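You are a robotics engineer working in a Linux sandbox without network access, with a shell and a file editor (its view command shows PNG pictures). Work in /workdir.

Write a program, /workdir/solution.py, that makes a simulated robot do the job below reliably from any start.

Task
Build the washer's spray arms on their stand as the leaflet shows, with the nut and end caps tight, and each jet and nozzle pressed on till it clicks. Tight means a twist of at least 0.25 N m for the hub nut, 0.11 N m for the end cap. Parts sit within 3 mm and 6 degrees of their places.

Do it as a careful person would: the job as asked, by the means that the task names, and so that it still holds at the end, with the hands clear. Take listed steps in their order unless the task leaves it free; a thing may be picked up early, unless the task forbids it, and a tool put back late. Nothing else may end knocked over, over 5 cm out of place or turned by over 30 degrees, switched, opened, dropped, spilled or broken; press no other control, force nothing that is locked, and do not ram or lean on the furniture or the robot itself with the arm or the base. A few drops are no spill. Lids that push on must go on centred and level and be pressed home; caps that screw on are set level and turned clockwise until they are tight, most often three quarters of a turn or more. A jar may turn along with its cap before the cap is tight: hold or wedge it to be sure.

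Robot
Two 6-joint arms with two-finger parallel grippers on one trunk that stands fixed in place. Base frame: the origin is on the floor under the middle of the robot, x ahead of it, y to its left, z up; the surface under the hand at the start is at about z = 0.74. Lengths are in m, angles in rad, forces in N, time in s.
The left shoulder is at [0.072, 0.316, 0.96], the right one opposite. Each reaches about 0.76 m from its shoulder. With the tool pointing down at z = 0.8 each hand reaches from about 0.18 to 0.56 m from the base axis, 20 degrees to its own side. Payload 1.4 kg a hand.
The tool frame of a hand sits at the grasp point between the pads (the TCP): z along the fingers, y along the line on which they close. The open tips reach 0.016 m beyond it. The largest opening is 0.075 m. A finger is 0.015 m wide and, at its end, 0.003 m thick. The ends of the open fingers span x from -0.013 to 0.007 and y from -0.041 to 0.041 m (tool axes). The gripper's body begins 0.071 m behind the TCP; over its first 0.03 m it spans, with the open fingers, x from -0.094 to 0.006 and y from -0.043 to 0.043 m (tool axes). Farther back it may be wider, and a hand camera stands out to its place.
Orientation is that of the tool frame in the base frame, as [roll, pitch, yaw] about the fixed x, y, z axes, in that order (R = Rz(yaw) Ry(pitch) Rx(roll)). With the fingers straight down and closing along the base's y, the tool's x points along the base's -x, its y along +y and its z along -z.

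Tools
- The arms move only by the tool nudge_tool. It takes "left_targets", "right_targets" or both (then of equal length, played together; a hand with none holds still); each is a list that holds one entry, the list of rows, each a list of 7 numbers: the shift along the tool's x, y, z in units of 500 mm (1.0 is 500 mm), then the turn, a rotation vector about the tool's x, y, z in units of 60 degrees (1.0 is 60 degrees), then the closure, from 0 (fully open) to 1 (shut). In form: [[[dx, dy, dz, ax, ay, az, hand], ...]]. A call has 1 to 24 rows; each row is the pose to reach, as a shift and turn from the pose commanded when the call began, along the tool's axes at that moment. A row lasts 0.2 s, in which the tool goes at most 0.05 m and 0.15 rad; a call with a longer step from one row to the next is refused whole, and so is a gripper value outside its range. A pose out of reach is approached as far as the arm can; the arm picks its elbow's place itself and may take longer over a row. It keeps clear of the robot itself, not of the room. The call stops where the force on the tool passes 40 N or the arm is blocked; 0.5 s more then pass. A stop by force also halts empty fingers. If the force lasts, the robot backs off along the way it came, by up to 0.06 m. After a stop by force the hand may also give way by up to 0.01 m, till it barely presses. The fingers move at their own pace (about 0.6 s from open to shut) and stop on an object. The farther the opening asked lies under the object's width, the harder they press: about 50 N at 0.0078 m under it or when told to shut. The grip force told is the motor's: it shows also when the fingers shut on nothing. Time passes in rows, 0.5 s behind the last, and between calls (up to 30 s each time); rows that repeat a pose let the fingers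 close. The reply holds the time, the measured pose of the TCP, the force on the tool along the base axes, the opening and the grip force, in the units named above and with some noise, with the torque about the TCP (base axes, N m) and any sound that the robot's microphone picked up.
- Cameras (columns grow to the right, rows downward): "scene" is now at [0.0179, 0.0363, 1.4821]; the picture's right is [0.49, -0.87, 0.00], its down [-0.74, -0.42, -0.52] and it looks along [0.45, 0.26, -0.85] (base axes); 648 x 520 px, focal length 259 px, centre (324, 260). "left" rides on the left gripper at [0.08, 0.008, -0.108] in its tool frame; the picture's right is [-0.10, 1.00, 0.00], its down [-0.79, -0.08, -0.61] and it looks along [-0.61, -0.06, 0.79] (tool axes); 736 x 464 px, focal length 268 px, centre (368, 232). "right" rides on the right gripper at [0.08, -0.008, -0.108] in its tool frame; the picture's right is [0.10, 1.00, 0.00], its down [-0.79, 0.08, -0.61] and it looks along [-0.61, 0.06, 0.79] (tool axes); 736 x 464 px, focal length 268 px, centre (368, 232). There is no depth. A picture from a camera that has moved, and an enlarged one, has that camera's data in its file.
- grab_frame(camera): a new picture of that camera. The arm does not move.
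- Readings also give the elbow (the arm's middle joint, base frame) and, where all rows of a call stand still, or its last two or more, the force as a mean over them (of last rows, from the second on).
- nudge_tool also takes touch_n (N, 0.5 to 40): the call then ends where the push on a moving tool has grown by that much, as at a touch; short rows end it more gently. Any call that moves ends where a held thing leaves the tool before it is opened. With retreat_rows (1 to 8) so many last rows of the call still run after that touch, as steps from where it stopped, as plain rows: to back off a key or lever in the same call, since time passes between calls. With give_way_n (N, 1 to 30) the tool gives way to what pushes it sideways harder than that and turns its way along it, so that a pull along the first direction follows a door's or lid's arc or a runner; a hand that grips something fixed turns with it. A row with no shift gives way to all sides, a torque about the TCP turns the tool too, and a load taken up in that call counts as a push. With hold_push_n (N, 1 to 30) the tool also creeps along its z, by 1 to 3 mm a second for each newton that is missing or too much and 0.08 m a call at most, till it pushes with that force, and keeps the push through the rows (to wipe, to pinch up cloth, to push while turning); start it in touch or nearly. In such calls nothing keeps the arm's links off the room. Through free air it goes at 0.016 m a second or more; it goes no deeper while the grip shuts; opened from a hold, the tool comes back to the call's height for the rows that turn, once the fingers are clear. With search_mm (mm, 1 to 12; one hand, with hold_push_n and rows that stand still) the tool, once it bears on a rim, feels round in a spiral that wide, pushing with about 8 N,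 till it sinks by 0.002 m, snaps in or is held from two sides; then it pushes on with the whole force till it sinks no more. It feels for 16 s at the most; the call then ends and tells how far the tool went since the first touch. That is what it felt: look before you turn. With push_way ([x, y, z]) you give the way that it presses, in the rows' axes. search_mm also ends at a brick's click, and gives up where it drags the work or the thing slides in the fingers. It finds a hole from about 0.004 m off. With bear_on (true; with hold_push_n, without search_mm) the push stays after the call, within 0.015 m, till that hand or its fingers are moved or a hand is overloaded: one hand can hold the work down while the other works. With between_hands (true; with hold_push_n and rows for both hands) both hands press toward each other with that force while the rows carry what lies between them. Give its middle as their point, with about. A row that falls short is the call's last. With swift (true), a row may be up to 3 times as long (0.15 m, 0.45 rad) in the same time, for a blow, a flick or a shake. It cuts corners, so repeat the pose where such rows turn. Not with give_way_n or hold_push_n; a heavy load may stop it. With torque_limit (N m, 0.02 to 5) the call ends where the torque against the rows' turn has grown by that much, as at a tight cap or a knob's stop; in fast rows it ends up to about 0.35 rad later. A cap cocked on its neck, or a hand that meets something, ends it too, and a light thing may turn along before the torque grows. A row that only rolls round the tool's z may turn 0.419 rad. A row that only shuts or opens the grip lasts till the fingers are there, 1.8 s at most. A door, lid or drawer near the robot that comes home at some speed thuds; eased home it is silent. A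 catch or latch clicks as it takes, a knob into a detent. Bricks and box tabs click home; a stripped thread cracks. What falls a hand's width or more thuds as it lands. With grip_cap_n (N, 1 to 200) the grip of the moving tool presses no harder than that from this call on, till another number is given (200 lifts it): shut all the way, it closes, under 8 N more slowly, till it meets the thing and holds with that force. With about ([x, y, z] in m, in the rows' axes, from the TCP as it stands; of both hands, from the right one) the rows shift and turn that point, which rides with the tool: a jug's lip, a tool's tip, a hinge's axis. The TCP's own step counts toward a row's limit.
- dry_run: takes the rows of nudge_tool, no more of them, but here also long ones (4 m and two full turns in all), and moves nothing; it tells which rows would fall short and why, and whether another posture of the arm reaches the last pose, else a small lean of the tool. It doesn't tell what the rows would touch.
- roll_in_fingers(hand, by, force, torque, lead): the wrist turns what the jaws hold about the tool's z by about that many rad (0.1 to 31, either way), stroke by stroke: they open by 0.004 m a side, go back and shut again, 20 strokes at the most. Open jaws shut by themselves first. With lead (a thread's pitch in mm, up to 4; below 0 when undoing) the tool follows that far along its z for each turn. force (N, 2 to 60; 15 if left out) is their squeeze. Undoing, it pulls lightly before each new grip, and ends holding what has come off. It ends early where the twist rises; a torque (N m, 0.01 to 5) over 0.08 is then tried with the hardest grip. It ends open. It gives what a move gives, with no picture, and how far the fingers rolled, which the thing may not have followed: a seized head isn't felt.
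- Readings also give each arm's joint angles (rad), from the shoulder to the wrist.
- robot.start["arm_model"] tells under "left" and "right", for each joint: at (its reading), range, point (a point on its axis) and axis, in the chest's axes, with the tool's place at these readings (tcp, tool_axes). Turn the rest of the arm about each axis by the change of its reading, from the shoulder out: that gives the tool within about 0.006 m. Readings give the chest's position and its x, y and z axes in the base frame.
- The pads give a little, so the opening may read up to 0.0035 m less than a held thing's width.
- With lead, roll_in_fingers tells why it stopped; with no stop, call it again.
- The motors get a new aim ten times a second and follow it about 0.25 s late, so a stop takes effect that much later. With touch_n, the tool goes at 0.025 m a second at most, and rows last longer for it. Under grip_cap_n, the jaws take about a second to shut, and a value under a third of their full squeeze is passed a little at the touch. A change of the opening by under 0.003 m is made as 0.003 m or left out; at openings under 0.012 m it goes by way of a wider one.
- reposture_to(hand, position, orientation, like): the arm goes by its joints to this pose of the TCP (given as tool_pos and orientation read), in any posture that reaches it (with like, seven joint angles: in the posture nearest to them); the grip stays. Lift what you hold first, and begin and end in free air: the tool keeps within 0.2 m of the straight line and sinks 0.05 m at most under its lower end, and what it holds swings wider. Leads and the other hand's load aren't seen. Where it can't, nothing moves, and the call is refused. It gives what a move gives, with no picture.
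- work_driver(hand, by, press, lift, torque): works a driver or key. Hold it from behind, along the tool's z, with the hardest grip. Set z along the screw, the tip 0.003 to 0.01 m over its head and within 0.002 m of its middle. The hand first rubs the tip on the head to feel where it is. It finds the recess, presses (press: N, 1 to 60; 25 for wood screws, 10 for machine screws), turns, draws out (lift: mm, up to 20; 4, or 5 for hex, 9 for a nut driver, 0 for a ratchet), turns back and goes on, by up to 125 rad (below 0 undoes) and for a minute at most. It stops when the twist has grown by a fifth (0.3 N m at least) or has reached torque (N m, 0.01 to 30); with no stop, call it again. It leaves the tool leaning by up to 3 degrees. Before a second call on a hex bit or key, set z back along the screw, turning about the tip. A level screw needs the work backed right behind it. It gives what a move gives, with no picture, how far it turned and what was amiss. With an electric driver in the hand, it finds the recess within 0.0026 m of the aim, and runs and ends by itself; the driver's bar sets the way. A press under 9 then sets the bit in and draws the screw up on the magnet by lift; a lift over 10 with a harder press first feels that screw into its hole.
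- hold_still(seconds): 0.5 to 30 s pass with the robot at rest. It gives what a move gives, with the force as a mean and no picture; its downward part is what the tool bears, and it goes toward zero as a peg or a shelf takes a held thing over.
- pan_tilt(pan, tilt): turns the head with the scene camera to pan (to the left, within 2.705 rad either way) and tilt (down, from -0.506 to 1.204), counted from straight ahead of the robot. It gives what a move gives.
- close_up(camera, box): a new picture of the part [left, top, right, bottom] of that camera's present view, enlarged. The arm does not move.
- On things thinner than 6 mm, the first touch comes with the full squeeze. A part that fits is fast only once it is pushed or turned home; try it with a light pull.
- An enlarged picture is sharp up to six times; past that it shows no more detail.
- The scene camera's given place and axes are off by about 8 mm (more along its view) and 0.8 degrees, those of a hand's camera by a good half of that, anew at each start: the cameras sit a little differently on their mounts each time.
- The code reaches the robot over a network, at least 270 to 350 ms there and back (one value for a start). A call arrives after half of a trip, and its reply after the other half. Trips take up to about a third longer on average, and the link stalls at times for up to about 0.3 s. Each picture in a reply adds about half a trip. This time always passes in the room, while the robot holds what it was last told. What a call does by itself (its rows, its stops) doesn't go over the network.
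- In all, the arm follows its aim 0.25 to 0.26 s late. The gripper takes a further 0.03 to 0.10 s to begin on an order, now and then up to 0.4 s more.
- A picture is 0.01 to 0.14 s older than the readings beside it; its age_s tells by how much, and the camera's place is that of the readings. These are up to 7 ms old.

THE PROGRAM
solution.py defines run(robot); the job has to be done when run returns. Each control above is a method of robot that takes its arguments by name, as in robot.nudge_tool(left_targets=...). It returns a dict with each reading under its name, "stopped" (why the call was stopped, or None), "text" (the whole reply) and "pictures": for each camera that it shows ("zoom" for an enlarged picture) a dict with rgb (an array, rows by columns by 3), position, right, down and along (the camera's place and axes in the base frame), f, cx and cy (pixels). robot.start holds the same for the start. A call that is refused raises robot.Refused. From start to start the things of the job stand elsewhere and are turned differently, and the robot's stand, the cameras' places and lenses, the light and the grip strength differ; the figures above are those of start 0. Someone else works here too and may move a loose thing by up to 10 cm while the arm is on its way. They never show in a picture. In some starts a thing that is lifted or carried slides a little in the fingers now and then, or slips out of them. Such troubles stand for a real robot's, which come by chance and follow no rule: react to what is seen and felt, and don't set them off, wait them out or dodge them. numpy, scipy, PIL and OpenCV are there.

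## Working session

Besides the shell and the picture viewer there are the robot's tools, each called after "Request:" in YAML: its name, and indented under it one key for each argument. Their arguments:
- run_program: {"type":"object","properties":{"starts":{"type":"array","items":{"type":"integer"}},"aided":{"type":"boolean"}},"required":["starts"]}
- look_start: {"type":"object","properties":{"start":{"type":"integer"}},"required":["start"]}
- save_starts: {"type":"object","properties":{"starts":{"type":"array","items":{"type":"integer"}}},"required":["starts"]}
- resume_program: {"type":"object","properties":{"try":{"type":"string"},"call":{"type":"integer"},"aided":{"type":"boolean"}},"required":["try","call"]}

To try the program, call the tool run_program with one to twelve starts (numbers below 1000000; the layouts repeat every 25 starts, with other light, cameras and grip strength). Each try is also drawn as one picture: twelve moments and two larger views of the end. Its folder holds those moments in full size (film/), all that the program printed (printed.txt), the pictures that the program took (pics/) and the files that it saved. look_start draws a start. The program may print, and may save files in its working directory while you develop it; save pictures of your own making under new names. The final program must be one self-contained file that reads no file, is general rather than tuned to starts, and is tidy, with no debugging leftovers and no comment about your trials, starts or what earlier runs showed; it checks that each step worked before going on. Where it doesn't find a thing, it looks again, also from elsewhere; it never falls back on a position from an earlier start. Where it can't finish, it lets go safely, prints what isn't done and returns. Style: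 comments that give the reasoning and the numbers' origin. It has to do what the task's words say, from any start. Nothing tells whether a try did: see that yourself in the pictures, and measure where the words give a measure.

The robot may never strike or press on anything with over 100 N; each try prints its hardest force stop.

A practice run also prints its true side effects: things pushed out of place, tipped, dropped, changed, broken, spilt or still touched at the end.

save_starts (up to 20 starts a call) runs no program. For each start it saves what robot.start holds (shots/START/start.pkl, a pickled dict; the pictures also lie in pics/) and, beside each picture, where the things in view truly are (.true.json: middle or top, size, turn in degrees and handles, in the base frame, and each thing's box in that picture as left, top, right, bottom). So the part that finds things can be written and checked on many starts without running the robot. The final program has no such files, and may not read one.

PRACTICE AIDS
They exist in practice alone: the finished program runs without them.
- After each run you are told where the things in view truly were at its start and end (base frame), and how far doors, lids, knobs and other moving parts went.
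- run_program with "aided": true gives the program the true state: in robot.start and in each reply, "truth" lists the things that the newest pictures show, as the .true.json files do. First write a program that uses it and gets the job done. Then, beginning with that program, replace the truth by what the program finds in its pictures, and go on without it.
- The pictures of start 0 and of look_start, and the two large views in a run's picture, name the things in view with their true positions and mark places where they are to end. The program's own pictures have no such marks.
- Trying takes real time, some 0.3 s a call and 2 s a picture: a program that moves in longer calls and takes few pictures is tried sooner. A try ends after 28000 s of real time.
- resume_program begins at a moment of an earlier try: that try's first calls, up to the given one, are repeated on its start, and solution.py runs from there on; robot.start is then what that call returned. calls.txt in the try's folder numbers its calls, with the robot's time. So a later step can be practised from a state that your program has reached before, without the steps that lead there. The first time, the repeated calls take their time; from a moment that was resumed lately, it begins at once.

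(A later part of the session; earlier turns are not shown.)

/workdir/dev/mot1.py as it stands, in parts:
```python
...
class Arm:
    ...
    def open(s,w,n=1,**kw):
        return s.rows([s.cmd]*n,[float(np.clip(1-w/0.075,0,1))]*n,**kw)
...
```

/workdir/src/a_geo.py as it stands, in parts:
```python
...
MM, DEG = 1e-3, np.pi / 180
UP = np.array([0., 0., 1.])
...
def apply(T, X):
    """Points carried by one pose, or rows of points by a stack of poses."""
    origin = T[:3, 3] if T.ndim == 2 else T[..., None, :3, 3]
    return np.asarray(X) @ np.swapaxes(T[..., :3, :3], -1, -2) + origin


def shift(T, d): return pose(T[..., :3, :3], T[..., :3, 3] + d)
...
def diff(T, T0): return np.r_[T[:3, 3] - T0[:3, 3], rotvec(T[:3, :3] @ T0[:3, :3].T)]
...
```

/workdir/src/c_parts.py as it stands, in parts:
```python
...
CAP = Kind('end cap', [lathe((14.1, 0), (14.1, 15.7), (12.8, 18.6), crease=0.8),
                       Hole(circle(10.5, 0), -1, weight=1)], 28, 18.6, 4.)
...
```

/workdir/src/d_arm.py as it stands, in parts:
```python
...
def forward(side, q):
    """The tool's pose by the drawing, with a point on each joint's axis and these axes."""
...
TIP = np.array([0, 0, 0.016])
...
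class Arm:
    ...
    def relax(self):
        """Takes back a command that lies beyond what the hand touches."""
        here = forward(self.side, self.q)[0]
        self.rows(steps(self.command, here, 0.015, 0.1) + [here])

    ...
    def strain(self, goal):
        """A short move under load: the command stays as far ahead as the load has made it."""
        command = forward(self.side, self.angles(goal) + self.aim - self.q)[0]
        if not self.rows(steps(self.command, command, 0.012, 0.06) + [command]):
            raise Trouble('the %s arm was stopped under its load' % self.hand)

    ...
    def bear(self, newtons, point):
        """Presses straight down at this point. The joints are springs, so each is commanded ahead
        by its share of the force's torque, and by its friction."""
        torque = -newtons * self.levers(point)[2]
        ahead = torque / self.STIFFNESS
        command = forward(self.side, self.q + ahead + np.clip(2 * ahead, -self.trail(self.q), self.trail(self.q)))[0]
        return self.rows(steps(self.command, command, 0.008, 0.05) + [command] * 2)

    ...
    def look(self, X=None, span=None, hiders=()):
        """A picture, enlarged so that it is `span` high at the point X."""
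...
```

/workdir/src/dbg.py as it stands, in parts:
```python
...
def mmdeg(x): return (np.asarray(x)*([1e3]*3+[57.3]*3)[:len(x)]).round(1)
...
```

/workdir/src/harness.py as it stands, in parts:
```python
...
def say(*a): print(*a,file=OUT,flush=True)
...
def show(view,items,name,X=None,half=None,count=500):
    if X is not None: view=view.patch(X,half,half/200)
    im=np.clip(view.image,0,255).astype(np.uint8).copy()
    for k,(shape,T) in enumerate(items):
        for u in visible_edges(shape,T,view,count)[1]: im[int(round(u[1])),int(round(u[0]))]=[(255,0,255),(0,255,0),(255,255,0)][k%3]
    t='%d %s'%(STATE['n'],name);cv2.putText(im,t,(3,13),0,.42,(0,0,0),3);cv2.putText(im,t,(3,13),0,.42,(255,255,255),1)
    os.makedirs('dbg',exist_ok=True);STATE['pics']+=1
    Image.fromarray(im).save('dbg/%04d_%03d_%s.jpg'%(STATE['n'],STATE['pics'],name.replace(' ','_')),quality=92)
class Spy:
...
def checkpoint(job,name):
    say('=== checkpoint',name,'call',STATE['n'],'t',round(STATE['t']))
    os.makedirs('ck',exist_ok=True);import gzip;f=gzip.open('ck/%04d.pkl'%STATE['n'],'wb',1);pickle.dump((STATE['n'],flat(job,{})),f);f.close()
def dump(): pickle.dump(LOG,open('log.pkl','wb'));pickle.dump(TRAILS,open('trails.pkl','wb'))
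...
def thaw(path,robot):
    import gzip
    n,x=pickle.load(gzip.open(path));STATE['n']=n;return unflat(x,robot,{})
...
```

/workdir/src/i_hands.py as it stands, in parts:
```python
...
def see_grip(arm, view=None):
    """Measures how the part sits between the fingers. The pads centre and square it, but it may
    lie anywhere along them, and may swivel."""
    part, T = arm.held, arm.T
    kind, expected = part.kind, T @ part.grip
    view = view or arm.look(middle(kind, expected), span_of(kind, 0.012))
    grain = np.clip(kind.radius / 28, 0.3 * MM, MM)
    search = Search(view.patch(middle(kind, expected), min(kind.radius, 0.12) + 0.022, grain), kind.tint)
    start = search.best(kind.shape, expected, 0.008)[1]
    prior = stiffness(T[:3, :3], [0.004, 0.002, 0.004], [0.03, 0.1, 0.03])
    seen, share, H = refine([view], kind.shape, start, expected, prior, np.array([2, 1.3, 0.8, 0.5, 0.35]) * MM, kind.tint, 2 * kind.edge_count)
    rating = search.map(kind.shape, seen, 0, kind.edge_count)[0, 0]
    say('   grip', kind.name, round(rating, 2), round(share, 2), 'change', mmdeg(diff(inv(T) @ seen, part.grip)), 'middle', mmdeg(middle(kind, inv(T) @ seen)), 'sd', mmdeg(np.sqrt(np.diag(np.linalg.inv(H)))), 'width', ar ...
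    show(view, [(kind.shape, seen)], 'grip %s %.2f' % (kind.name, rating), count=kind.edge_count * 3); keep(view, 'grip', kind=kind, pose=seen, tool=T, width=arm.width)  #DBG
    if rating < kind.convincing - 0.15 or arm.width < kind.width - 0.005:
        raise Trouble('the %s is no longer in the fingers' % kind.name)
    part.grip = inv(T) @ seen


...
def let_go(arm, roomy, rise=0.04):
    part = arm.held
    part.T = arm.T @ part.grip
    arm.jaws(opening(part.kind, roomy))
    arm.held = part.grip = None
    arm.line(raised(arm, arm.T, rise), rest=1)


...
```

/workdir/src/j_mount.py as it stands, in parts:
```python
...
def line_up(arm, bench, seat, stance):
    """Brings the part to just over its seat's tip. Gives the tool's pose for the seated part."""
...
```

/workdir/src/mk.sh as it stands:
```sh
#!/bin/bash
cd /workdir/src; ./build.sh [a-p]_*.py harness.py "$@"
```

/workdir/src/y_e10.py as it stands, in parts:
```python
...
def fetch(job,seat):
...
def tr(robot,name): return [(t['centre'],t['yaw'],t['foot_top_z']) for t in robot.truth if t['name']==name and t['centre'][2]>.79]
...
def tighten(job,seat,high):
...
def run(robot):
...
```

```bash
cd /workdir/src; cat j_mount.py harness.py x_truth.py y_e10.py y_e11.py replay.py build.sh o.sh
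```

```text
from i_hands import *
# ---------------------------------------------------------------- mounting

def see_seat(arm, bench, seat, before=None):
    """The pose of what carries the seat (the stand or an arm), as this arm sees it from where it
    is now. The longest thing in view tells the distance, and a close-up the seat itself."""
    guide = seat.on or next((s for s in bench.seats[3::-2] if s.part and s.part is not seat.part), None)
    carried = inv(bench.place_of(guide)) @ bench.place_of(seat.on)
    carrier = bench.place_of(seat.on) if before is None else before
    held = [(arm.held.kind.shape, arm.T @ arm.held.grip)] if arm.held else []
    tip = (carrier @ seat.T)[:3, 3] + seat.depth * UP
    wide = arm.look(tip, 0.22)
    close = arm.look((tip + arm.T[:3, 3]) / 2, 0.05 + 2 * min(seat.kind.radius, 0.03))
    fingers = wide.hiders

    def fit(of, shape, T, prior, views, reaches):
        for view in views:
            view.hiders = fingers + held + bench.assembly(bench.stand if of is None else of.part, around=(seat, carrier))
        return refine(views, shape, T, T, prior, np.array(reaches) * MM, None, 1200)

    T, shape = carrier @ inv(carried), (guide.kind if guide else STAND).shape
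    wide.hiders = fingers + held + bench.assembly(guide.part if guide else bench.stand, around=(seat, carrier))
    search = Search(wide.patch(tip, 0.15, 0.8 * MM))
    swings, depths = ((-3, -1.5, 0, 1.5, 3), (-0.005, 0, 0.005)) if before is None else ((-1.5, 0, 1.5), (0,))
    T = max((search.best(shape, moved(T, np.r_[wide.T[:3, 2] * d, UP * a * DEG]), 0.012 if before is None else 0.005)
             for a in swings for d in depths), key=lambda t: t[0])[1]
    loose = stiffness(np.eye(3), 0.004, [0.012, 0.012, 0.03])
    T = fit(guide, shape, T, loose, [wide], (3, 2, 1.5))[0]
    first, carrier = carrier, T @ carried
    T, share, H = fit(guide, shape, T, loose, [wide, close], (1.5, 1, 0.7, 0.5))
    carrier = T @ carried
    say('   guide', round(share, 2), mmdeg(diff(carrier @ seat.T, first @ seat.T)), 'sd', mmdeg(np.sqrt(np.diag(np.linalg.inv(H)))))  #DBG
    if share < 0.4:
        for v in (wide, close): show(v, [(shape, T)], 'badseat', count=2000)  #DBG
        raise Trouble('the stand is not where it was')
    if guide and seat.on is None:
        # An arm has half a millimetre and two degrees of play on the post.
        before = carrier  #DBG
        carrier, share, H = fit(None, STAND.shape, carrier, stiffness(np.eye(3), 0.0004, [0.001, 0.001, 0.03]), [wide, close], (3, 2, 1.2, 0.7))
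        say('   post', round(share, 2), mmdeg(diff(carrier @ seat.T, before @ seat.T)))  #DBG
    for v in (wide, close): show(v, [(shape, T), ((seat.on.kind if seat.on else STAND).shape, carrier)] + held, 'seat %.2f' % share, count=2000); keep(v, 'seat%d' % (v is close), kind=seat.kind, pose=carrier, tool=arm.T, width=arm.width, seat=seat.T, held=arm.held and arm.held.kind, grip=arm.held and arm.held.grip)  #DBG
    close.hiders = fingers
    return carrier, close


def tool_on(seat, carrier, part, near):
    """The tool's pose, as like `near` as can be, that has the part on its seat."""
    T, now = carrier @ seat.T, (near @ part.grip)[:3, :3]
    if part.kind.round:
        axis = np.cross(now[:, 2], T[:3, 2])
        R = rotm(unit(axis) * angle_between(now[:, 2], T[:3, 2])) @ now
    else:
        R = T[:3, :3] @ rz(np.pi * (now[:, 0] @ T[:3, 0] < 0))
    return pose(R, T[:3, 3]) @ inv(part.grip)


def line_up(arm, bench, seat, stance):
    """Brings the part to just over its seat's tip. Gives the tool's pose for the seated part."""
    part, near = arm.held, stance[0]
    tall = (0.123 - seat.T[2, 3] if seat.on is None else seat.depth)
    nominal = bench.place_of(seat.on)
    go(arm, raised(arm, tool_on(seat, nominal, part, near), tall + GAP * (0.6 if seat.kind in (RING, WASH_ARM, SPACER, RINSE_ARM) else 1)), bench)
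    carrier, close = see_seat(arm, bench, seat)
    see_grip(arm)
    goal = tool_on(seat, carrier, part, near)
    over = shift(goal, (seat.depth + 0.005) * UP)
    arm.line(shift(goal, (tall + 0.012) * UP), over)
    arm.settle(over, part.grip[:3, 3], 1.5 * MM, part.kind.round)
    carrier = see_seat(arm, bench, seat, carrier)[0]
    goal = tool_on(seat, carrier, part, near)
    arm.settle(shift(goal, (seat.depth + 0.004) * UP), part.grip[:3, 3], 0.7 * MM, part.kind.round)
    say('   lined up', mmdeg(diff(arm.T @ part.grip, goal @ part.grip)))  #DBG
    return goal, carrier


def lay_on(arm, seat, goal):
    part = arm.held
    entered = shift(goal, max(seat.depth - 0.01, 0) * UP)
    arm.line(entered, step=0.004)
    say('   entered', mmdeg(diff(arm.T @ part.grip, entered @ part.grip)), arm.reply[arm.hand + '_force'])  #DBG
    if arm.T[2, 3] - entered[2, 3] > 0.005:
        raise Trouble('the %s caught on the post' % part.kind.name)
    arm.line(goal, step=0.008)
    say('   laid', mmdeg(diff(arm.T @ part.grip, goal @ part.grip)), arm.reply[arm.hand + '_force'])  #DBG


def see_mounted(arm, bench, seat, part, carrier):
    """How far the part is from its seat, in the carrier's axes."""
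    kind = part.kind
    part.seat, seat.part = seat, part
    carrier, close = see_seat(arm, bench, seat, carrier)
    close.hiders = [close.hiders[0]] + bench.assembly(part, around=(seat, carrier))
    expected = carrier @ seat.T
    grain = np.clip(kind.radius / 28, 0.3 * MM, MM)
    search = Search(close.patch(middle(kind, expected), min(kind.radius, 0.12) + 0.022, grain), kind.tint)
    ratings = [search.map(kind.shape, shift(expected, z * MM * UP), 1, kind.edge_count).max() for z in range(-3, 13)]
    start = shift(expected, (np.argmax(ratings) - 3) * MM * UP)
    prior = stiffness(np.eye(3), [0.001, 0.001, 0.004], 0.03)
    T = refine([close], kind.shape, start, start, prior, np.array([1.5, 1, 0.7, 0.5]) * MM, kind.tint, 2 * kind.edge_count)[0]
    rating = search.map(kind.shape, T, 0, kind.edge_count)[0, 0]
    off = diff(inv(carrier) @ T, seat.T)
    say('   mounted', kind.name, round(rating, 2), mmdeg(off), np.round(ratings, 2))  #DBG
    show(close, [(kind.shape, T)], 'mounted %s %.2f' % (kind.name, rating), count=kind.edge_count * 3); keep(close, 'mounted', kind=kind, pose=T, carrier=carrier, seat=seat.T)  #DBG
    return rating, off


def turning_stance(arm, X):
    """The longest range through which the hand can roll while it points straight down at X,
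    and its pose in the middle of that range."""
    spins = np.arange(-180, 180, 5) * DEG
    P = pose(pointing(heading_of(X - shoulder(arm.side)) + spins), X + TIP)
    free = leeway(arm.side, arm.roughly(P)) > 0.07
    runs = [list(run) for ok, run in itertools.groupby(range(len(P)), free.__getitem__) if ok]
    run = max(runs, key=len, default=[0])
    return (len(run) - 1) * 5 * DEG, P[run[len(run) // 2]]
import pickle,time,os,traceback
from PIL import Image
np.set_printoptions(precision=4,suppress=True,linewidth=200,legacy='1.25')
OUT=open('out.txt','w');LOG=[];TRAILS=[];VIEWS=[];STATE={'n':0,'pics':0,'t':0}
def say(*a): print(*a,file=OUT,flush=True)
def mmdeg(x): return (np.asarray(x)*([1e3]*3+[57.3]*3)[:len(x)]).round(1)
def show(view,items,name,X=None,half=None,count=500):
    if X is not None: view=view.patch(X,half,half/200)
    im=np.clip(view.image,0,255).astype(np.uint8).copy()
    for k,(shape,T) in enumerate(items):
        for u in visible_edges(shape,T,view,count)[1]: im[int(round(u[1])),int(round(u[0]))]=[(255,0,255),(0,255,0),(255,255,0)][k%3]
    t='%d %s'%(STATE['n'],name);cv2.putText(im,t,(3,13),0,.42,(0,0,0),3);cv2.putText(im,t,(3,13),0,.42,(255,255,255),1)
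    os.makedirs('dbg',exist_ok=True);STATE['pics']+=1
    Image.fromarray(im).save('dbg/%04d_%03d_%s.jpg'%(STATE['n'],STATE['pics'],name.replace(' ','_')),quality=92)
class Spy:
    def __init__(s,robot): s.robot=robot;s.start=robot.start;s.Refused=robot.Refused;s.truth=robot.start.get('truth')
    def __getattr__(s,name):
        def f(**kw):
            STATE['n']+=1
            try: r=getattr(s.robot,name)(**kw)
            except s.Refused as e: say('   [%d %s REFUSED]'%(STATE['n'],name),e);raise
            STATE['t']=r.get('time_s',STATE['t'])
            if r.get('truth'): s.truth=r['truth']
            x=[l for l in r['text'].split('\n') if l and not l.startswith(('left_','right_','chest','head','time_s','left joints','right joints'))]
            if x and name not in('grab_frame','close_up'): say('   [%d %s %.0fs]'%(STATE['n'],name,STATE['t']),{k:v for k,v in kw.items() if 'targets' not in k and k not in('like','position','orientation')},x)
            LOG.append((STATE['n'],name,kw,{k:v for k,v in r.items() if k!='pictures'}))
            return r
        return f
    def __reduce__(s): return (dict,())
def checkpoint(job,name):
    say('=== checkpoint',name,'call',STATE['n'],'t',round(STATE['t']))
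    os.makedirs('ck',exist_ok=True);import gzip;f=gzip.open('ck/%04d.pkl'%STATE['n'],'wb',1);pickle.dump((STATE['n'],flat(job,{})),f);f.close()
def dump(): pickle.dump(LOG,open('log.pkl','wb'));pickle.dump(TRAILS,open('trails.pkl','wb'))
def flat(o,memo):
    n=type(o).__name__
    if isinstance(o,Spy): return('@robot',)
    if n=='Kind': return('@kind',o.name)
    if n in CLASSES:
        if id(o) in memo: return('@ref',memo[id(o)])
        memo[id(o)]=k=len(memo);return('@obj',n,k,{a:flat(v,memo) for a,v in o.__dict__.items()})
    if type(o) in(list,tuple): return type(o)(flat(v,memo) for v in o)
    if type(o) is dict: return{a:flat(v,memo) for a,v in o.items()}
    return o
def unflat(o,robot,memo):
    if type(o) is tuple and o and isinstance(o[0],str) and o[0][:1]=='@':
        if o[0]=='@robot': return robot
        if o[0]=='@kind': return [k for k in globals().values() if type(k).__name__=='Kind' and k.name==o[1]][0]
        if o[0]=='@ref': return memo[o[1]]
        x=memo[o[2]]=object.__new__(globals()[o[1]]);x.__dict__.update({a:unflat(v,robot,memo) for a,v in o[3].items()});return x
    if type(o) in(list,tuple): return type(o)(unflat(v,robot,memo) for v in o)
    if type(o) is dict: return{a:unflat(v,robot,memo) for a,v in o.items()}
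    return o
CLASSES=('Job','Arm','Part','Seat','Bench','Head')
def thaw(path,robot):
    import gzip
    n,x=pickle.load(gzip.open(path));STATE['n']=n;return unflat(x,robot,{})
def keep(view,name,**what):
    os.makedirs('views',exist_ok=True);STATE['pics']+=1
    pickle.dump(dict(image=cv2.imencode('.png',np.clip(view.image+.5,0,255).astype(np.uint8))[1],f=view.f,centre=view.centre,T=view.T,**flat(what,{})),open('views/%04d_%s.pkl'%(STATE['n'],name.replace(' ','_')),'wb'))

from h_bench import *
NAMES={'bearing ring':RING,'wash arm':WASH_ARM,'arm spacer':SPACER,'rinse arm':RINSE_ARM,'thrust washer':WASHER,'hub nut':NUT,'end cap':CAP,'wash jet':JET,'rinse nozzle':NOZZLE,'arm stand':STAND}
def true_pose_of(t,head=0.):
    K=NAMES[t['name']];tilt=t['tilt']*DEG
    R=rz(t['yaw']*DEG)@(ry(tilt) if K.round else rx(tilt))
    if K is STAND: return pose(R,[*t['centre'][:2],TABLE])
    return resting(K,R,np.array(t['centre']),t['foot_top_z'][0])
def bench_from_truth(truth):
    parts=[Part(NAMES[t['name']],true_pose_of(t)) for t in truth if t['name']!='arm stand']
    stand=[true_pose_of(t) for t in truth if t['name']=='arm stand'][0]
    w=[t for t in truth if t['name']=='thrust washer'][0]['centre'];R=np.eye(3)
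    if abs(w[0]-.505)>.02: R=rz(np.pi/4)
    B=pose(R,[w[0],w[1],TABLE])@pose(p=[-.505,.36,0])   # gap's middle at y=0
    x,y=np.meshgrid(*[CORNER[i]+CELL*np.arange(CELLS[i]) for i in(0,1)],indexing='ij')
    L=apply(inv(B),np.stack([x,y,0*x],-1).reshape(-1,3)).reshape(x.shape+(3,));u,v=L[...,0],L[...,1]
    F=np.full(CELLS,TABLE,np.float32)
    F[abs(v)>.6]=TABLE+.002
    F[(abs(u-.545)<.18)&(abs(abs(v)-.305)<.11)]=.748
    F[(u>.745)&(u<.9)&(abs(v)<.21)]=1.05
    F[(x<PLATFORM[0])&(abs(y)<PLATFORM[1])]=PLATFORM[2]
    return Bench(F,stand,parts)
from j_mount import *
class Job: pass
def fetch(job,seat):
    b=job.bench
    part=min(b.loose(seat.kind),key=lambda p:norm(p.middle-b.place_of(seat)[:3,3]))
    while 1:
        inspect(job.arms,b,part)
        arm,take,give,T=next_move(job.arms,b,part,seat)
        pick(arm,b,part,take)
        if T is None: return arm,part,give
        put(arm,b,give,T)
def renew(b):
    for s,n in zip(b.seats,leaflet()): s.T,s.depth=n.T,n.depth

def about(X,a): return pose(rz(-a),X)@pose(p=-X)
def tr(robot,name): return [(t['centre'],t['yaw'],t['foot_top_z']) for t in robot.truth if t['name']==name and t['centre'][2]>.79]
def strokes(job,arm,seat,goal,carrier,room):
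    b=job.bench;part=seat.part;kind=part.kind;X=goal[:3,3].copy()
    at=lambda w:say(w,mmdeg(diff(arm.T,goal)),(arm.q/DEG).round(1),'lag',((arm.aim-arm.q)/DEG).round(1),arm.reply[arm.hand+'_force'],arm.reply[arm.hand+'_torque'],arm.width)
    room=min(room-.2,3.2);z=0;now=0
    for k in range(14):
        arm.follow([arm.angles(shift(about(X,a)@goal,z*UP)) for a in np.linspace(now,-room/2,int(abs(now+room/2)/.13)+2)[1:]])
        start=shift(about(X,-room/2)@goal,z*UP);arm.settle(start,TIP,1.5*MM,True);at('back')
        arm.jaws(0);at('shut')
        start=arm.T
        ok=arm.follow([arm.angles(shift(about(X,a)@start,-a*.0003*UP)) for a in np.linspace(0,room,int(room/.125)+2)[1:]],1,torque_limit=.4 if kind is NUT else .25)
        at('turned');now=-room/2+(-diff(arm.T,start)[5])%(2*np.pi)
        view=arm.look(apply(arm.T,TIP),.09);show(view,[],'rolled');say(tr(job.robot,kind.name))
        if not ok: break
        z+=-room*.0003
        arm.jaws(kind.width+.02)
    checkpoint(job,'stopped '+kind.name)
    for k in range(7):
        arm.strain(about(X,2.5*DEG)@arm.T);at('more')
        if k%3==0: arm.look(apply(arm.T,TIP),.09);say(tr(job.robot,kind.name))
    arm.relax();at('relaxed')
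    arm.jaws(kind.width+.02);arm.line(raised(arm,arm.T,.04),rest=3)
    see_mounted(arm,b,seat,part,carrier)
    checkpoint(job,'tight '+kind.name)
def tighten(job,seat,high):
    b=job.bench;part=seat.part;kind=part.kind
    X=apply(b.place_of(seat),[0,0,high+(.008 if kind is NUT else .005)])
    room,goal,arm=max(((*turning_stance(a,X),a) for a in job.arms),key=lambda t:t[0]);say('TIGHTEN',arm.hand,room/DEG)
    arm.jaws(kind.width+.02)
    go(arm,raised(arm,goal,.045),b)
    carrier=see_seat(arm,b,seat)[0]
    goal=shift(goal,(carrier@seat.T-b.place_of(seat))[:3,3])
    arm.line(shift(goal,.02*UP),goal);arm.settle(goal,TIP,1*MM,True)
    strokes(job,arm,seat,goal,carrier,room)
def run(robot):
    robot=Spy(robot)
    try:
        job=thaw('/workdir/runs/017_start1/ck/0376.pkl',robot);b=job.bench;renew(b)
        for seat in [b.seats[i] for i in (8,12,6)]:
            arm,part,give=fetch(job,seat)
            goal,carrier=line_up(arm,b,seat,give)
            job.now=(arm,part,give,goal,carrier,seat);checkpoint(job,'over '+seat.kind.name)
            at=lambda w:say(w,mmdeg(diff(arm.T@part.grip,shift(goal,seat.depth*UP)@part.grip)),arm.reply[arm.hand+'_force'],arm.reply[arm.hand+'_torque'],arm.width)
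            at('over')
            arm.line(shift(arm.T,-.012*UP),step=.004);at('down')
            P=lambda:part.grip[:3,3]
            arm.bear(4,P());at('bear 4')
            if seat.kind is not CAP:
                for f in(8,12,16,20,25,30):
                    arm.bear(f,P());at('bear %d'%f)
                    if 'click' in arm.reply['text']: break
            arm.relax();at('relaxed')
            let_go(arm,give[1],0.04)
            say(tr(robot,'wash jet'),tr(robot,'rinse nozzle'),tr(robot,'end cap'))
            rating,off=see_mounted(arm,b,seat,part,carrier)
            checkpoint(job,seat.kind.name)
            if seat.kind is CAP: tighten(job,seat,off[2])
    except Exception: say(traceback.format_exc());print(traceback.format_exc())
    finally: dump()
from j_mount import *
class Job: pass
def fetch(job,seat):
    b=job.bench
    part=min(b.loose(seat.kind),key=lambda p:norm(p.middle-b.place_of(seat)[:3,3]))
    while 1:
        inspect(job.arms,b,part)
        arm,take,give,T=next_move(job.arms,b,part,seat)
        pick(arm,b,part,take)
        if T is None: return arm,part,give
        put(arm,b,give,T)
def renew(b):
    for s,n in zip(b.seats,leaflet()): s.T,s.depth=n.T,n.depth

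def about(X,a): return pose(rz(-a),X)@pose(p=-X)
def tr(robot,name): return [(t['centre'],t['yaw'],t['foot_top_z']) for t in robot.truth if t['name']==name and t['centre'][2]>.79]
def strokes(job,arm,seat,goal,carrier,room):
    b=job.bench;part=seat.part;kind=part.kind;X=goal[:3,3].copy()
    at=lambda w:say(w,mmdeg(diff(arm.T,goal)),(arm.q/DEG).round(1),'lag',((arm.aim-arm.q)/DEG).round(1),arm.reply[arm.hand+'_force'],arm.reply[arm.hand+'_torque'],arm.width)
    room=min(room-.2,3.2);z=0;now=0
    for k in range(14):
        arm.follow([arm.angles(shift(about(X,a)@goal,z*UP)) for a in np.linspace(now,-room/2,int(abs(now+room/2)/.13)+2)[1:]])
        start=shift(about(X,-room/2)@goal,z*UP);arm.settle(start,TIP,1.5*MM,True);at('back')
        arm.jaws(0);at('shut')
        start=arm.T
        ok=arm.follow([arm.angles(shift(about(X,a)@start,-a*.0003*UP)) for a in np.linspace(0,room,int(room/.125)+2)[1:]],1,torque_limit=.4 if kind is NUT else .25)
        at('turned');now=-room/2+(-diff(arm.T,start)[5])%(2*np.pi)
        view=arm.look(apply(arm.T,TIP),.09);show(view,[],'rolled');say(tr(job.robot,kind.name))
        if not ok: break
        z+=-room*.0003
        arm.jaws(kind.width+.02)
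    checkpoint(job,'stopped '+kind.name)
    for k in range(7):
        arm.strain(about(X,2.5*DEG)@arm.T);at('more')
        if k%3==0: arm.look(apply(arm.T,TIP),.09);say(tr(job.robot,kind.name))
    arm.relax();at('relaxed')
    arm.jaws(kind.width+.02);arm.line(raised(arm,arm.T,.04),rest=3)
    see_mounted(arm,b,seat,part,carrier)
    checkpoint(job,'tight '+kind.name)
def tighten(job,seat,high):
    b=job.bench;part=seat.part;kind=part.kind
    X=apply(b.place_of(seat),[0,0,high+(.008 if kind is NUT else .005)])
    room,goal,arm=max(((*turning_stance(a,X),a) for a in job.arms),key=lambda t:t[0]);say('TIGHTEN',arm.hand,room/DEG)
    arm.jaws(kind.width+.02)
    go(arm,raised(arm,goal,.045),b)
    carrier=see_seat(arm,b,seat)[0]
    goal=shift(goal,(carrier@seat.T-b.place_of(seat))[:3,3])
    arm.line(shift(goal,.02*UP),goal);arm.settle(goal,TIP,1*MM,True)
    strokes(job,arm,seat,goal,carrier,room)
def run(robot):
    robot=Spy(robot)
    try:
        job=thaw('/workdir/runs/019_start1/ck/0395.pkl',robot);b=job.bench
        arm,part,give,goal,carrier,seat=job.now
        def at(w):
            view=arm.look(apply(arm.T,TIP),.045);show(view,[],w);keep(view,'p')
            say(w,mmdeg(diff(arm.T@part.grip,shift(goal,seat.depth*UP)@part.grip)),((arm.aim-arm.q)/DEG).round(1),arm.reply[arm.hand+'_force'],arm.width,[(t['centre'],t['tilt'],t['foot_top_z']) for t in robot.truth if t['name']=='wash jet' and t['centre'][2]>.79])
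        at('over')
        P=arm.T
        for k in range(1,6):
            arm.strain(shift(arm.T,-.003*UP));at('down%d'%k)
        arm.relax();at('relaxed')
        arm.jaws(.037);at('open')
        arm.line(shift(arm.T,.03*UP),rest=3);at('up')
        checkpoint(job,'laid')
    except Exception: say(traceback.format_exc());print(traceback.format_exc())
    finally: dump()
"""Offline replay of a recorded try: S,robot,job=load('017',ck) ; the solution's calls get the recorded replies."""
import sys,os,glob,json,pickle,importlib.util,numpy as np
from PIL import Image
class End(BaseException): pass
class Replay:
    class Refused(Exception): pass
    def __init__(s,d,S):
        s.S=S;L=pickle.load(open(d+'/log.pkl','rb'));s.log={l[0]:l for l in L}
        pics=sorted([f for f in glob.glob(d+'/pics/*.png') if not os.path.basename(f).startswith('000')],key=lambda f:int(os.path.basename(f).split('_')[0]))
        ns=[l[0] for l in L if l[1] in('close_up','grab_frame')];s.pics=dict(zip(ns,pics[len(pics)-len(ns):]))
        s.start=pickle.load(open(d+'/start.pkl','rb')) if os.path.exists(d+'/start.pkl') else {}
    def __getattr__(s,name):
        def f(**kw):
            n=s.S.STATE['n']
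            if n not in s.log or s.log[n][1]!=name: raise End('call %d %s differs'%(n,name))
            r=dict(s.log[n][3]);r.setdefault('text','')
            if n in s.pics:
                p=json.load(open(s.pics[n][:-3]+'json'));p['rgb']=np.array(Image.open(s.pics[n]).convert('RGB'))
                r['pictures']={'zoom' if name=='close_up' else kw['camera']:p}
            return r
        return f
def load(run,ck=None,out='/workdir/runs/rep'):
    d=sorted(glob.glob('/workdir/runs/%s*'%run))[-1]
    os.system('rm -rf %s; mkdir -p %s'%(out,out));os.chdir(out)
    spec=importlib.util.spec_from_file_location('S','/workdir/solution.py');S=importlib.util.module_from_spec(spec);sys.modules['S']=S;spec.loader.exec_module(S)
    S.OUT=sys.stdout
    robot=S.Spy(Replay(d,S))
    return S,robot,(S.thaw(d+'/ck/%04d.pkl'%ck,robot) if ck is not None else None)
#!/bin/bash
cd /workdir/src; cat "$@" | grep -v '^from [a-z]_[a-z]* import \*' > ../solution.py; python -m py_compile ../solution.py
#!/bin/bash
cd /workdir/runs; d=$(ls -d ${1:-[0-9]}* | tail -1); echo $d; cat $d/out.txt | sed 's/  */ /g' | grep -v "${2:-locate}"
```

```bash
cd /workdir/src; ./o.sh 020 | cut -c1-260; ./o.sh 019 | cut -c1-220 | tail -50; ls ../runs
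```

```text
020_start1
over [-0.2 0. 5.4 -0. -0.2 -1.4] [ 0.4 1.4 0.5 -1. 0.5 1. ] [0.3, -0.5, 2.9] 0.0177 [([0.394, -0.033, 0.832], 1, [0.822, 0.841])]
down1 [ 0.1 -0.1 3.1 -0.1 -0.3 -1.4] [ 0.4 1.6 0.5 -1. 0.5 1. ] [0.7, -2.1, 3.4] 0.0177 [([0.394, -0.034, 0.829], 0, [0.82, 0.839])]
down2 [-0.3 0.4 -0.8 -0.1 -0.3 -1.4] [ 0.3 1.7 0.1 -0.7 0.5 0.9] [0.9, -1.0, 3.0] 0.0177 [([0.393, -0.033, 0.825], 1, [0.816, 0.834])]
down3 [ 0.2 -0. -1.9 -0.2 -0.4 -1.4] [ 0.2 1.8 0.3 -0.9 0.5 0.9] [0.0, 0.0, 3.0] 0.0177 [([0.394, -0.033, 0.824], 0, [0.815, 0.833])]
down4 [ 0.6 -0.2 -4.9 -0.2 -0.4 -1.4] [ 0.2 1.7 0.5 -1. 0.5 0.9] [-0.1, -0.8, 2.7] 0.0177 [([0.394, -0.033, 0.821], 0, [0.812, 0.83])]
down5 [ 0.6 -0.2 -7.5 -0.2 -0.4 -1.4] [ 0.1 1.7 0.5 -1.1 0.4 0.9] [0.2, -0.4, 3.6] 0.0177 [([0.394, -0.034, 0.819], 0, [0.81, 0.828])]
relaxed [ 0.9 -0.6 -6.4 -0.3 -0.5 -1.4] [ 0. 0.1 0.2 -0.1 0. 0. ] [0.2, 0.7, 1.0] 0.0177 [([0.394, -0.034, 0.819], 0, [0.81, 0.828])]
open [ 1. -0.6 -6.4 -0.3 -0.5 -1.4] [ 0.1 0.1 0.2 -0.1 0.1 0. ] [0.5, -0.9, -0.4] 0.0369 [([0.394, -0.034, 0.819], 0, [0.81, 0.828])]
up [-2.1 1.9 18.2 0.3 0.1 -1.4] [-0. -1.6 -1.9 1.6 0. -0. ] [-1.4, 1.3, -4.9] 0.0369 [([0.394, -0.034, 0.819], 0, [0.81, 0.828])]
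=== checkpoint laid call 412 t 819
019_start1
 inspect jet 0.96 [ 1. 1.1 -0.5] [-0.0088 -0.0003 1. ] ground 0.7474
 plan jet 3.6 left tilts [10, 10] roomy 1 1 to None
 hover jet 0.97 [ 0.4 0.4 0.4 0.6 -0.1 0. ]
 settle [ 1.5 -1. 0.8 -0.1 -0.2 0. ] [ 0. 0. 0. 0. 0. -2.24] -> [0.6 0.2 1.9]
 shut 0.0177 51.9 [-0.5 -0.2 -1.9 -0.2 -0.1 2.4]
 grip jet 0.69 0.83 change [-1.1 -0. 2.3 -0.7 0.9 0.3] middle [-2.4 -0.2 12.3] sd [0.1 0.1 0.2 0.2 0.2 1.4] width 0.0177
 guide 0.93 [-0.6 0.6 -1.1 -0.1 0.2 -0.9] sd [0.2 0.2 0.5 0.1 0.1 0.1]
 grip jet 0.69 0.85 change [ 0.3 -0.1 0.3 -0. -0.4 0. ] middle [-2.1 -0.2 12.5] sd [0.1 0.2 0.2 0.2 0.2 1.4] width 0.0177
 guide 0.87 [-0.6 -0.2 -0.7 -0.1 0.1 -0.4] sd [0.2 0.2 0.5 0.1 0.3 0. ]
 settle [ 0.8 0.5 -1.6 0.1 0.1 0. ] [0. 0. 0. 0. 0. 1.17] -> [ 0.1 0.2 -1.5]
 lined up [-0.1 -0.2 13.5 -0. -0.2 -1.4]
=== checkpoint over jet call 395 t 803
over [-0.1 -0.2 5.5 -0. -0.2 -1.4] [0.3, -0.5, 2.9] [0.11, 0.07, 0.09] 0.0177
down [-1.7 1.9 -0.7 0.2 0.1 -1.5] [0.3, -2.6, 8.0] [0.13, 0.08, 0.06] 0.0177
bear 4 [-2.2 2.5 -1.1 0.3 0.1 -1.5] [2.1, -1.6, 8.8] [-0.04, 0.07, -0.02] 0.0177
bear 8 [-2.2 2.6 -1.6 0.4 0.2 -1.6] [0.1, 0.0, 11.9] [-0.09, 0.04, 0.03] 0.0177
bear 12 [-2.4 2.9 -2.5 0.4 0.1 -1.6] [3.3, -5.3, 19.3] [-0.11, 0.09, 0.02] 0.0177
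bear 16 [-3.3 3.9 -4.5 0.5 0.3 -1.6] [3.4, -3.5, 21.3] [-0.07, 0.12, 0.06] 0.0177
bear 20 [-3.7 4.7 -5.8 0.6 0.3 -1.6] [-0.5, -1.7, 23.6] [-0.12, 0.11, 0.03] 0.0177
bear 25 [ -5.7 9.4 -12.9 1.8 0.7 -1.6] [-1.9, 2.0, 27.1] [-0.07, 0.13, 0.05] 0.0177
bear 30 [ -6.9 10.4 -18.2 2.2 1. -1.8] [4.7, -4.0, 33.6] [0.0, 0.21, 0.07] 0.0177
relaxed [-3.5 7. -8. 1. -0.2 -1.8] [-2.1, 2.8, 3.7] [-0.13, -0.02, 0.02] 0.0177
[([0.393, -0.029, 0.821], 156.0, [0.807, 0.835])] [] []
 guide 0.9 [ 0.6 -0.3 1.5 -0.1 -0.1 0.6] sd [0.2 0.3 0.7 0.2 0.2 0.1]
 mounted jet 0.51 [ 0.4 0.3 -3.4 -0.1 0.5 0. ] [0.53 0.45 0.29 0.17 0.31 0.31 0.31 0.28 0.18 0.14 0.15 0.17 0.18 0.17 0.18 0.17]
=== checkpoint jet call 408 t 823
 inspect nozzle 0.98 [ 0.4 1.8 -2.8] [ 0.0006 -0.0077 -1. ] ground 0.7372
 plan nozzle 11.8 left tilts [50, 35] roomy 1 1 to (array([0.3064, 0.5736, 0.7476]), array([-0.7071, 0.7071, 0. ]))
 hover nozzle 0.92 [-0.4 3.9 -2.8 -0.5 0.2 -0.5]
 shut 0.0135 52.2 [-1. -1.2 1.3 -0.3 -0.1 -0.5]
 grip nozzle 0.68 0.75 change [-0.9 -0.3 0.1 -0.1 0.2 0.2] middle [ 1.2 -0.3 14.6] sd [0.1 0.2 0. 0.1 0.2 1.7] width 0.0135
 grip nozzle 0.31 0.66 change [-0.6 0.1 0.4 -0.1 0.1 0.1] middle [ 0.6 -0.2 14.9] sd [0.1 0. 0.3 1.2 1.2 0.3] width 0.0135
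Traceback (most recent call last):
 File "solution.py", line 1645, in run
 arm,part,give=fetch(job,seat)
 ~~~~~^^^^^^^^^^
 File "solution.py", line 1601, in fetch
 put(arm,b,give,T)
 ~~~^^^^^^^^^^^^^^
 File "solution.py", line 1353, in put
 see_grip(arm)
 ~~~~~~~~^^^^^
 File "solution.py", line 1310, in see_grip
 raise Trouble('the %s is no longer in the fingers' % kind.name)
<run_path>.Trouble: the nozzle is no longer in the fingers

002_start0
003_start0
004_start0
005_start1
005_start8
006_start1
007_start1
008_start1
009_start1
010_start1
011_start1
012_start1
013_start1
014_start1
015_start1
016_start1
017_start1
018_start1
019_start1
020_start1
rep
```

```bash
cd /workdir/src; python - <<'E'
s=open('i_hands.py').read()
s=s.replace("if rating < kind.convincing - 0.15 or arm.width < kind.width - 0.005:","if arm.width < kind.width - 0.005 or rating < kind.convincing - 0.15 and share < 0.5:")
open('i_hands.py','w').write(s)
s=open('j_mount.py').read()
s=s.replace('''def see_mounted(''','''def sink(arm, goal):
    """Lowers the part till it rests on something, and gives its height over the seat. Short steps
    keep it within a millimetre of plumb, and each that is blocked presses with only 2 N."""
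    point, top = arm.held.grip[:3, 3], arm.T
    trailing = lambda: (forward(arm.side, arm.q)[0] - arm.command)[2, 3]
    free = trailing()
    for _ in range(int((top - goal)[2, 3] / 0.003) + 6):
        T = arm.T
        if trailing() > free + 0.005 or T[2, 3] < goal[2, 3] - 0.002:
            break
        arm.strain(shift(T, (apply(top, point) - apply(T, point)) * [0.5, 0.5, 0] - 0.003 * UP))
        say('      sink', mmdeg(diff(arm.T @ arm.held.grip, goal @ arm.held.grip)), round((trailing() - free) / MM, 1), arm.reply[arm.hand + '_force'])  #DBG
    return (apply(arm.T, point) - apply(goal, point))[2]


def press(arm):
    """Pushes the held plug home, no harder than it takes. Gives whether it clicked."""
    for newtons in (8, 14, 20, 26, 31):
        arm.bear(newtons, arm.held.grip[:3, 3])
        say('      bear', newtons, mmdeg((arm.T @ arm.held.grip)[:3, 3]), arm.reply[arm.hand + '_force'], arm.width)  #DBG
        if 'click' in arm.reply['text']:
            return True
    return False


def see_mounted(''')
open('j_mount.py','w').write(s)
s=open('y_e10.py').read()
s=s[:s.index('def run(robot)')]+'''def run(robot):
    robot=Spy(robot)
    try:
        job=thaw('/workdir/runs/019_start1/ck/0395.pkl',robot);b=job.bench
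        for i in (8,12,6):
            if i==8: arm,part,give,goal,carrier,seat=job.now
            else:
                seat=b.seats[i]
                arm,part,give=fetch(job,seat)
                goal,carrier=line_up(arm,b,seat,give)
                job.now=(arm,part,give,goal,carrier,seat);checkpoint(job,'over '+seat.kind.name)
            def at(w):
                view=arm.look(apply(arm.T,TIP),.06);show(view,[],w)
                say(w,mmdeg(diff(arm.T@part.grip,goal@part.grip)),arm.reply[arm.hand+'_force'],arm.width,[(t['centre'],t['tilt'],t['foot_top_z']) for t in robot.truth if t['name'].endswith(seat.kind.name) and t['centre'][2]>.79])
            h=sink(arm,goal);at('sunk')
            if seat.kind is not CAP and h<.004:
                say('clicked',press(arm));at('pressed')
            arm.relax();at('relaxed')
            let_go(arm,give[1],0.04)
            rating,off=see_mounted(arm,b,seat,part,carrier)
            say(tr(robot,'wash jet'),tr(robot,'rinse nozzle'),tr(robot,'end cap'))
            checkpoint(job,seat.kind.name)
            if seat.kind is CAP: tighten(job,seat,off[2])
    except Exception: say(traceback.format_exc());print(traceback.format_exc())
    finally: dump()
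'''
open('y_e12.py','w').write(s)
E
./mk.sh x_truth.py y_e12.py
```

```text
(no output)
```

Request:
resume_program:
  try: "019_start1"
  call: 395
  aided: true

```text
start 1: the program ran to its end; ended at 987 s after 100 calls; force stops 0; side effects: wa end1 is still touched; picture: runs/021_start1/film.png
truly, at the start (base frame, m): arm stand middle [0.458, 0.048, 0.802], turned 108.0 degrees; bearing ring middle [0.542, 0.449, 0.752], turned -14.0 degrees; wash arm middle [0.545, 0.29, 0.772], turned 0.0 degrees; arm spacer middle [0.718, -0.311, 0.757], turned 24.0 degrees; rinse arm middle [0.545, -0.17, 0.768], turned 0.0 degrees; thrust washer middle [0.505, -0.3, 0.76], turned -90.0 degrees; hub nut middle [0.38, -0.277, 0.758], turned 39.0 degrees; end cap middle [0.41, 0.42, 0.757], turned -90.0 degrees; end cap middle [0.46, 0.4, 0.757], turned -141.0 degrees; wash jet middle [0.333, 0.431, 0.749], turned 56.0 degrees; wash jet middle [0.47, 0.355, 0.757], turned -90.0 degrees; wash jet middle [0.674, 0.444, 0.757], turned -60.0 degrees; rinse nozzle middle [0.458, -0.324, 0.757], turned -103.0 degrees; rinse nozzle middle [0.507, -0.097, 0.749], turned 66.0 degrees; rinse nozzle middle [0.51, -0.238, 0.757], turned -84.0 degrees; rinse nozzle middle [0.673, -0.251, 0.757], turned -102.0 degrees
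truly, at the end (base frame, m): arm stand middle [0.365, 0.059, 0.802], turned 108.0 degrees; wash arm middle [0.365, 0.06, 0.804], turned -72.0 degrees; rinse arm middle [0.364, 0.059, 0.838], turned 16.0 degrees; hub nut middle [0.365, 0.059, 0.855], turned 158.0 degrees; end cap middle [0.41, 0.42, 0.757], turned -90.0 degrees; end cap middle [0.407, -0.088, 0.856], turned 165.0 degrees; wash jet middle [0.333, 0.431, 0.749], turned 56.0 degrees; wash jet middle [0.394, -0.034, 0.818], turned 154.0 degrees; wash jet middle [0.53, 0.355, 0.757], turned -90.0 degrees; wash jet middle [0.674, 0.444, 0.757], turned -60.0 degrees; rinse nozzle middle [0.458, -0.324, 0.757], turned -103.0 degrees; rinse nozzle middle [0.478, 0.091, 0.856], turned 59.0 degrees; rinse nozzle middle [0.51, -0.238, 0.757], turned -84.0 degrees; spray arm nozzle board middle [0.545, -0.245, 0.752], turned -90.0 degrees; spray arm leaflet middle [0.835, 0.06, 0.873], turned -90.0 degrees
Traceback (most recent call last):
  File "solution.py", line 1674, in run
    goal,carrier=line_up(arm,b,seat,give)
                 ~~~~~~~^^^^^^^^^^^^^^^^^
  File "solution.py", line 1459, in line_up
    carrier, close = see_seat(arm, bench, seat)
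                     ~~~~~~~~^^^^^^^^^^^^^^^^^^
  File "solution.py", line 1431, in see_seat
    raise Trouble('the stand is not where it was')
<run_path>.Trouble: the stand is not where it was
```

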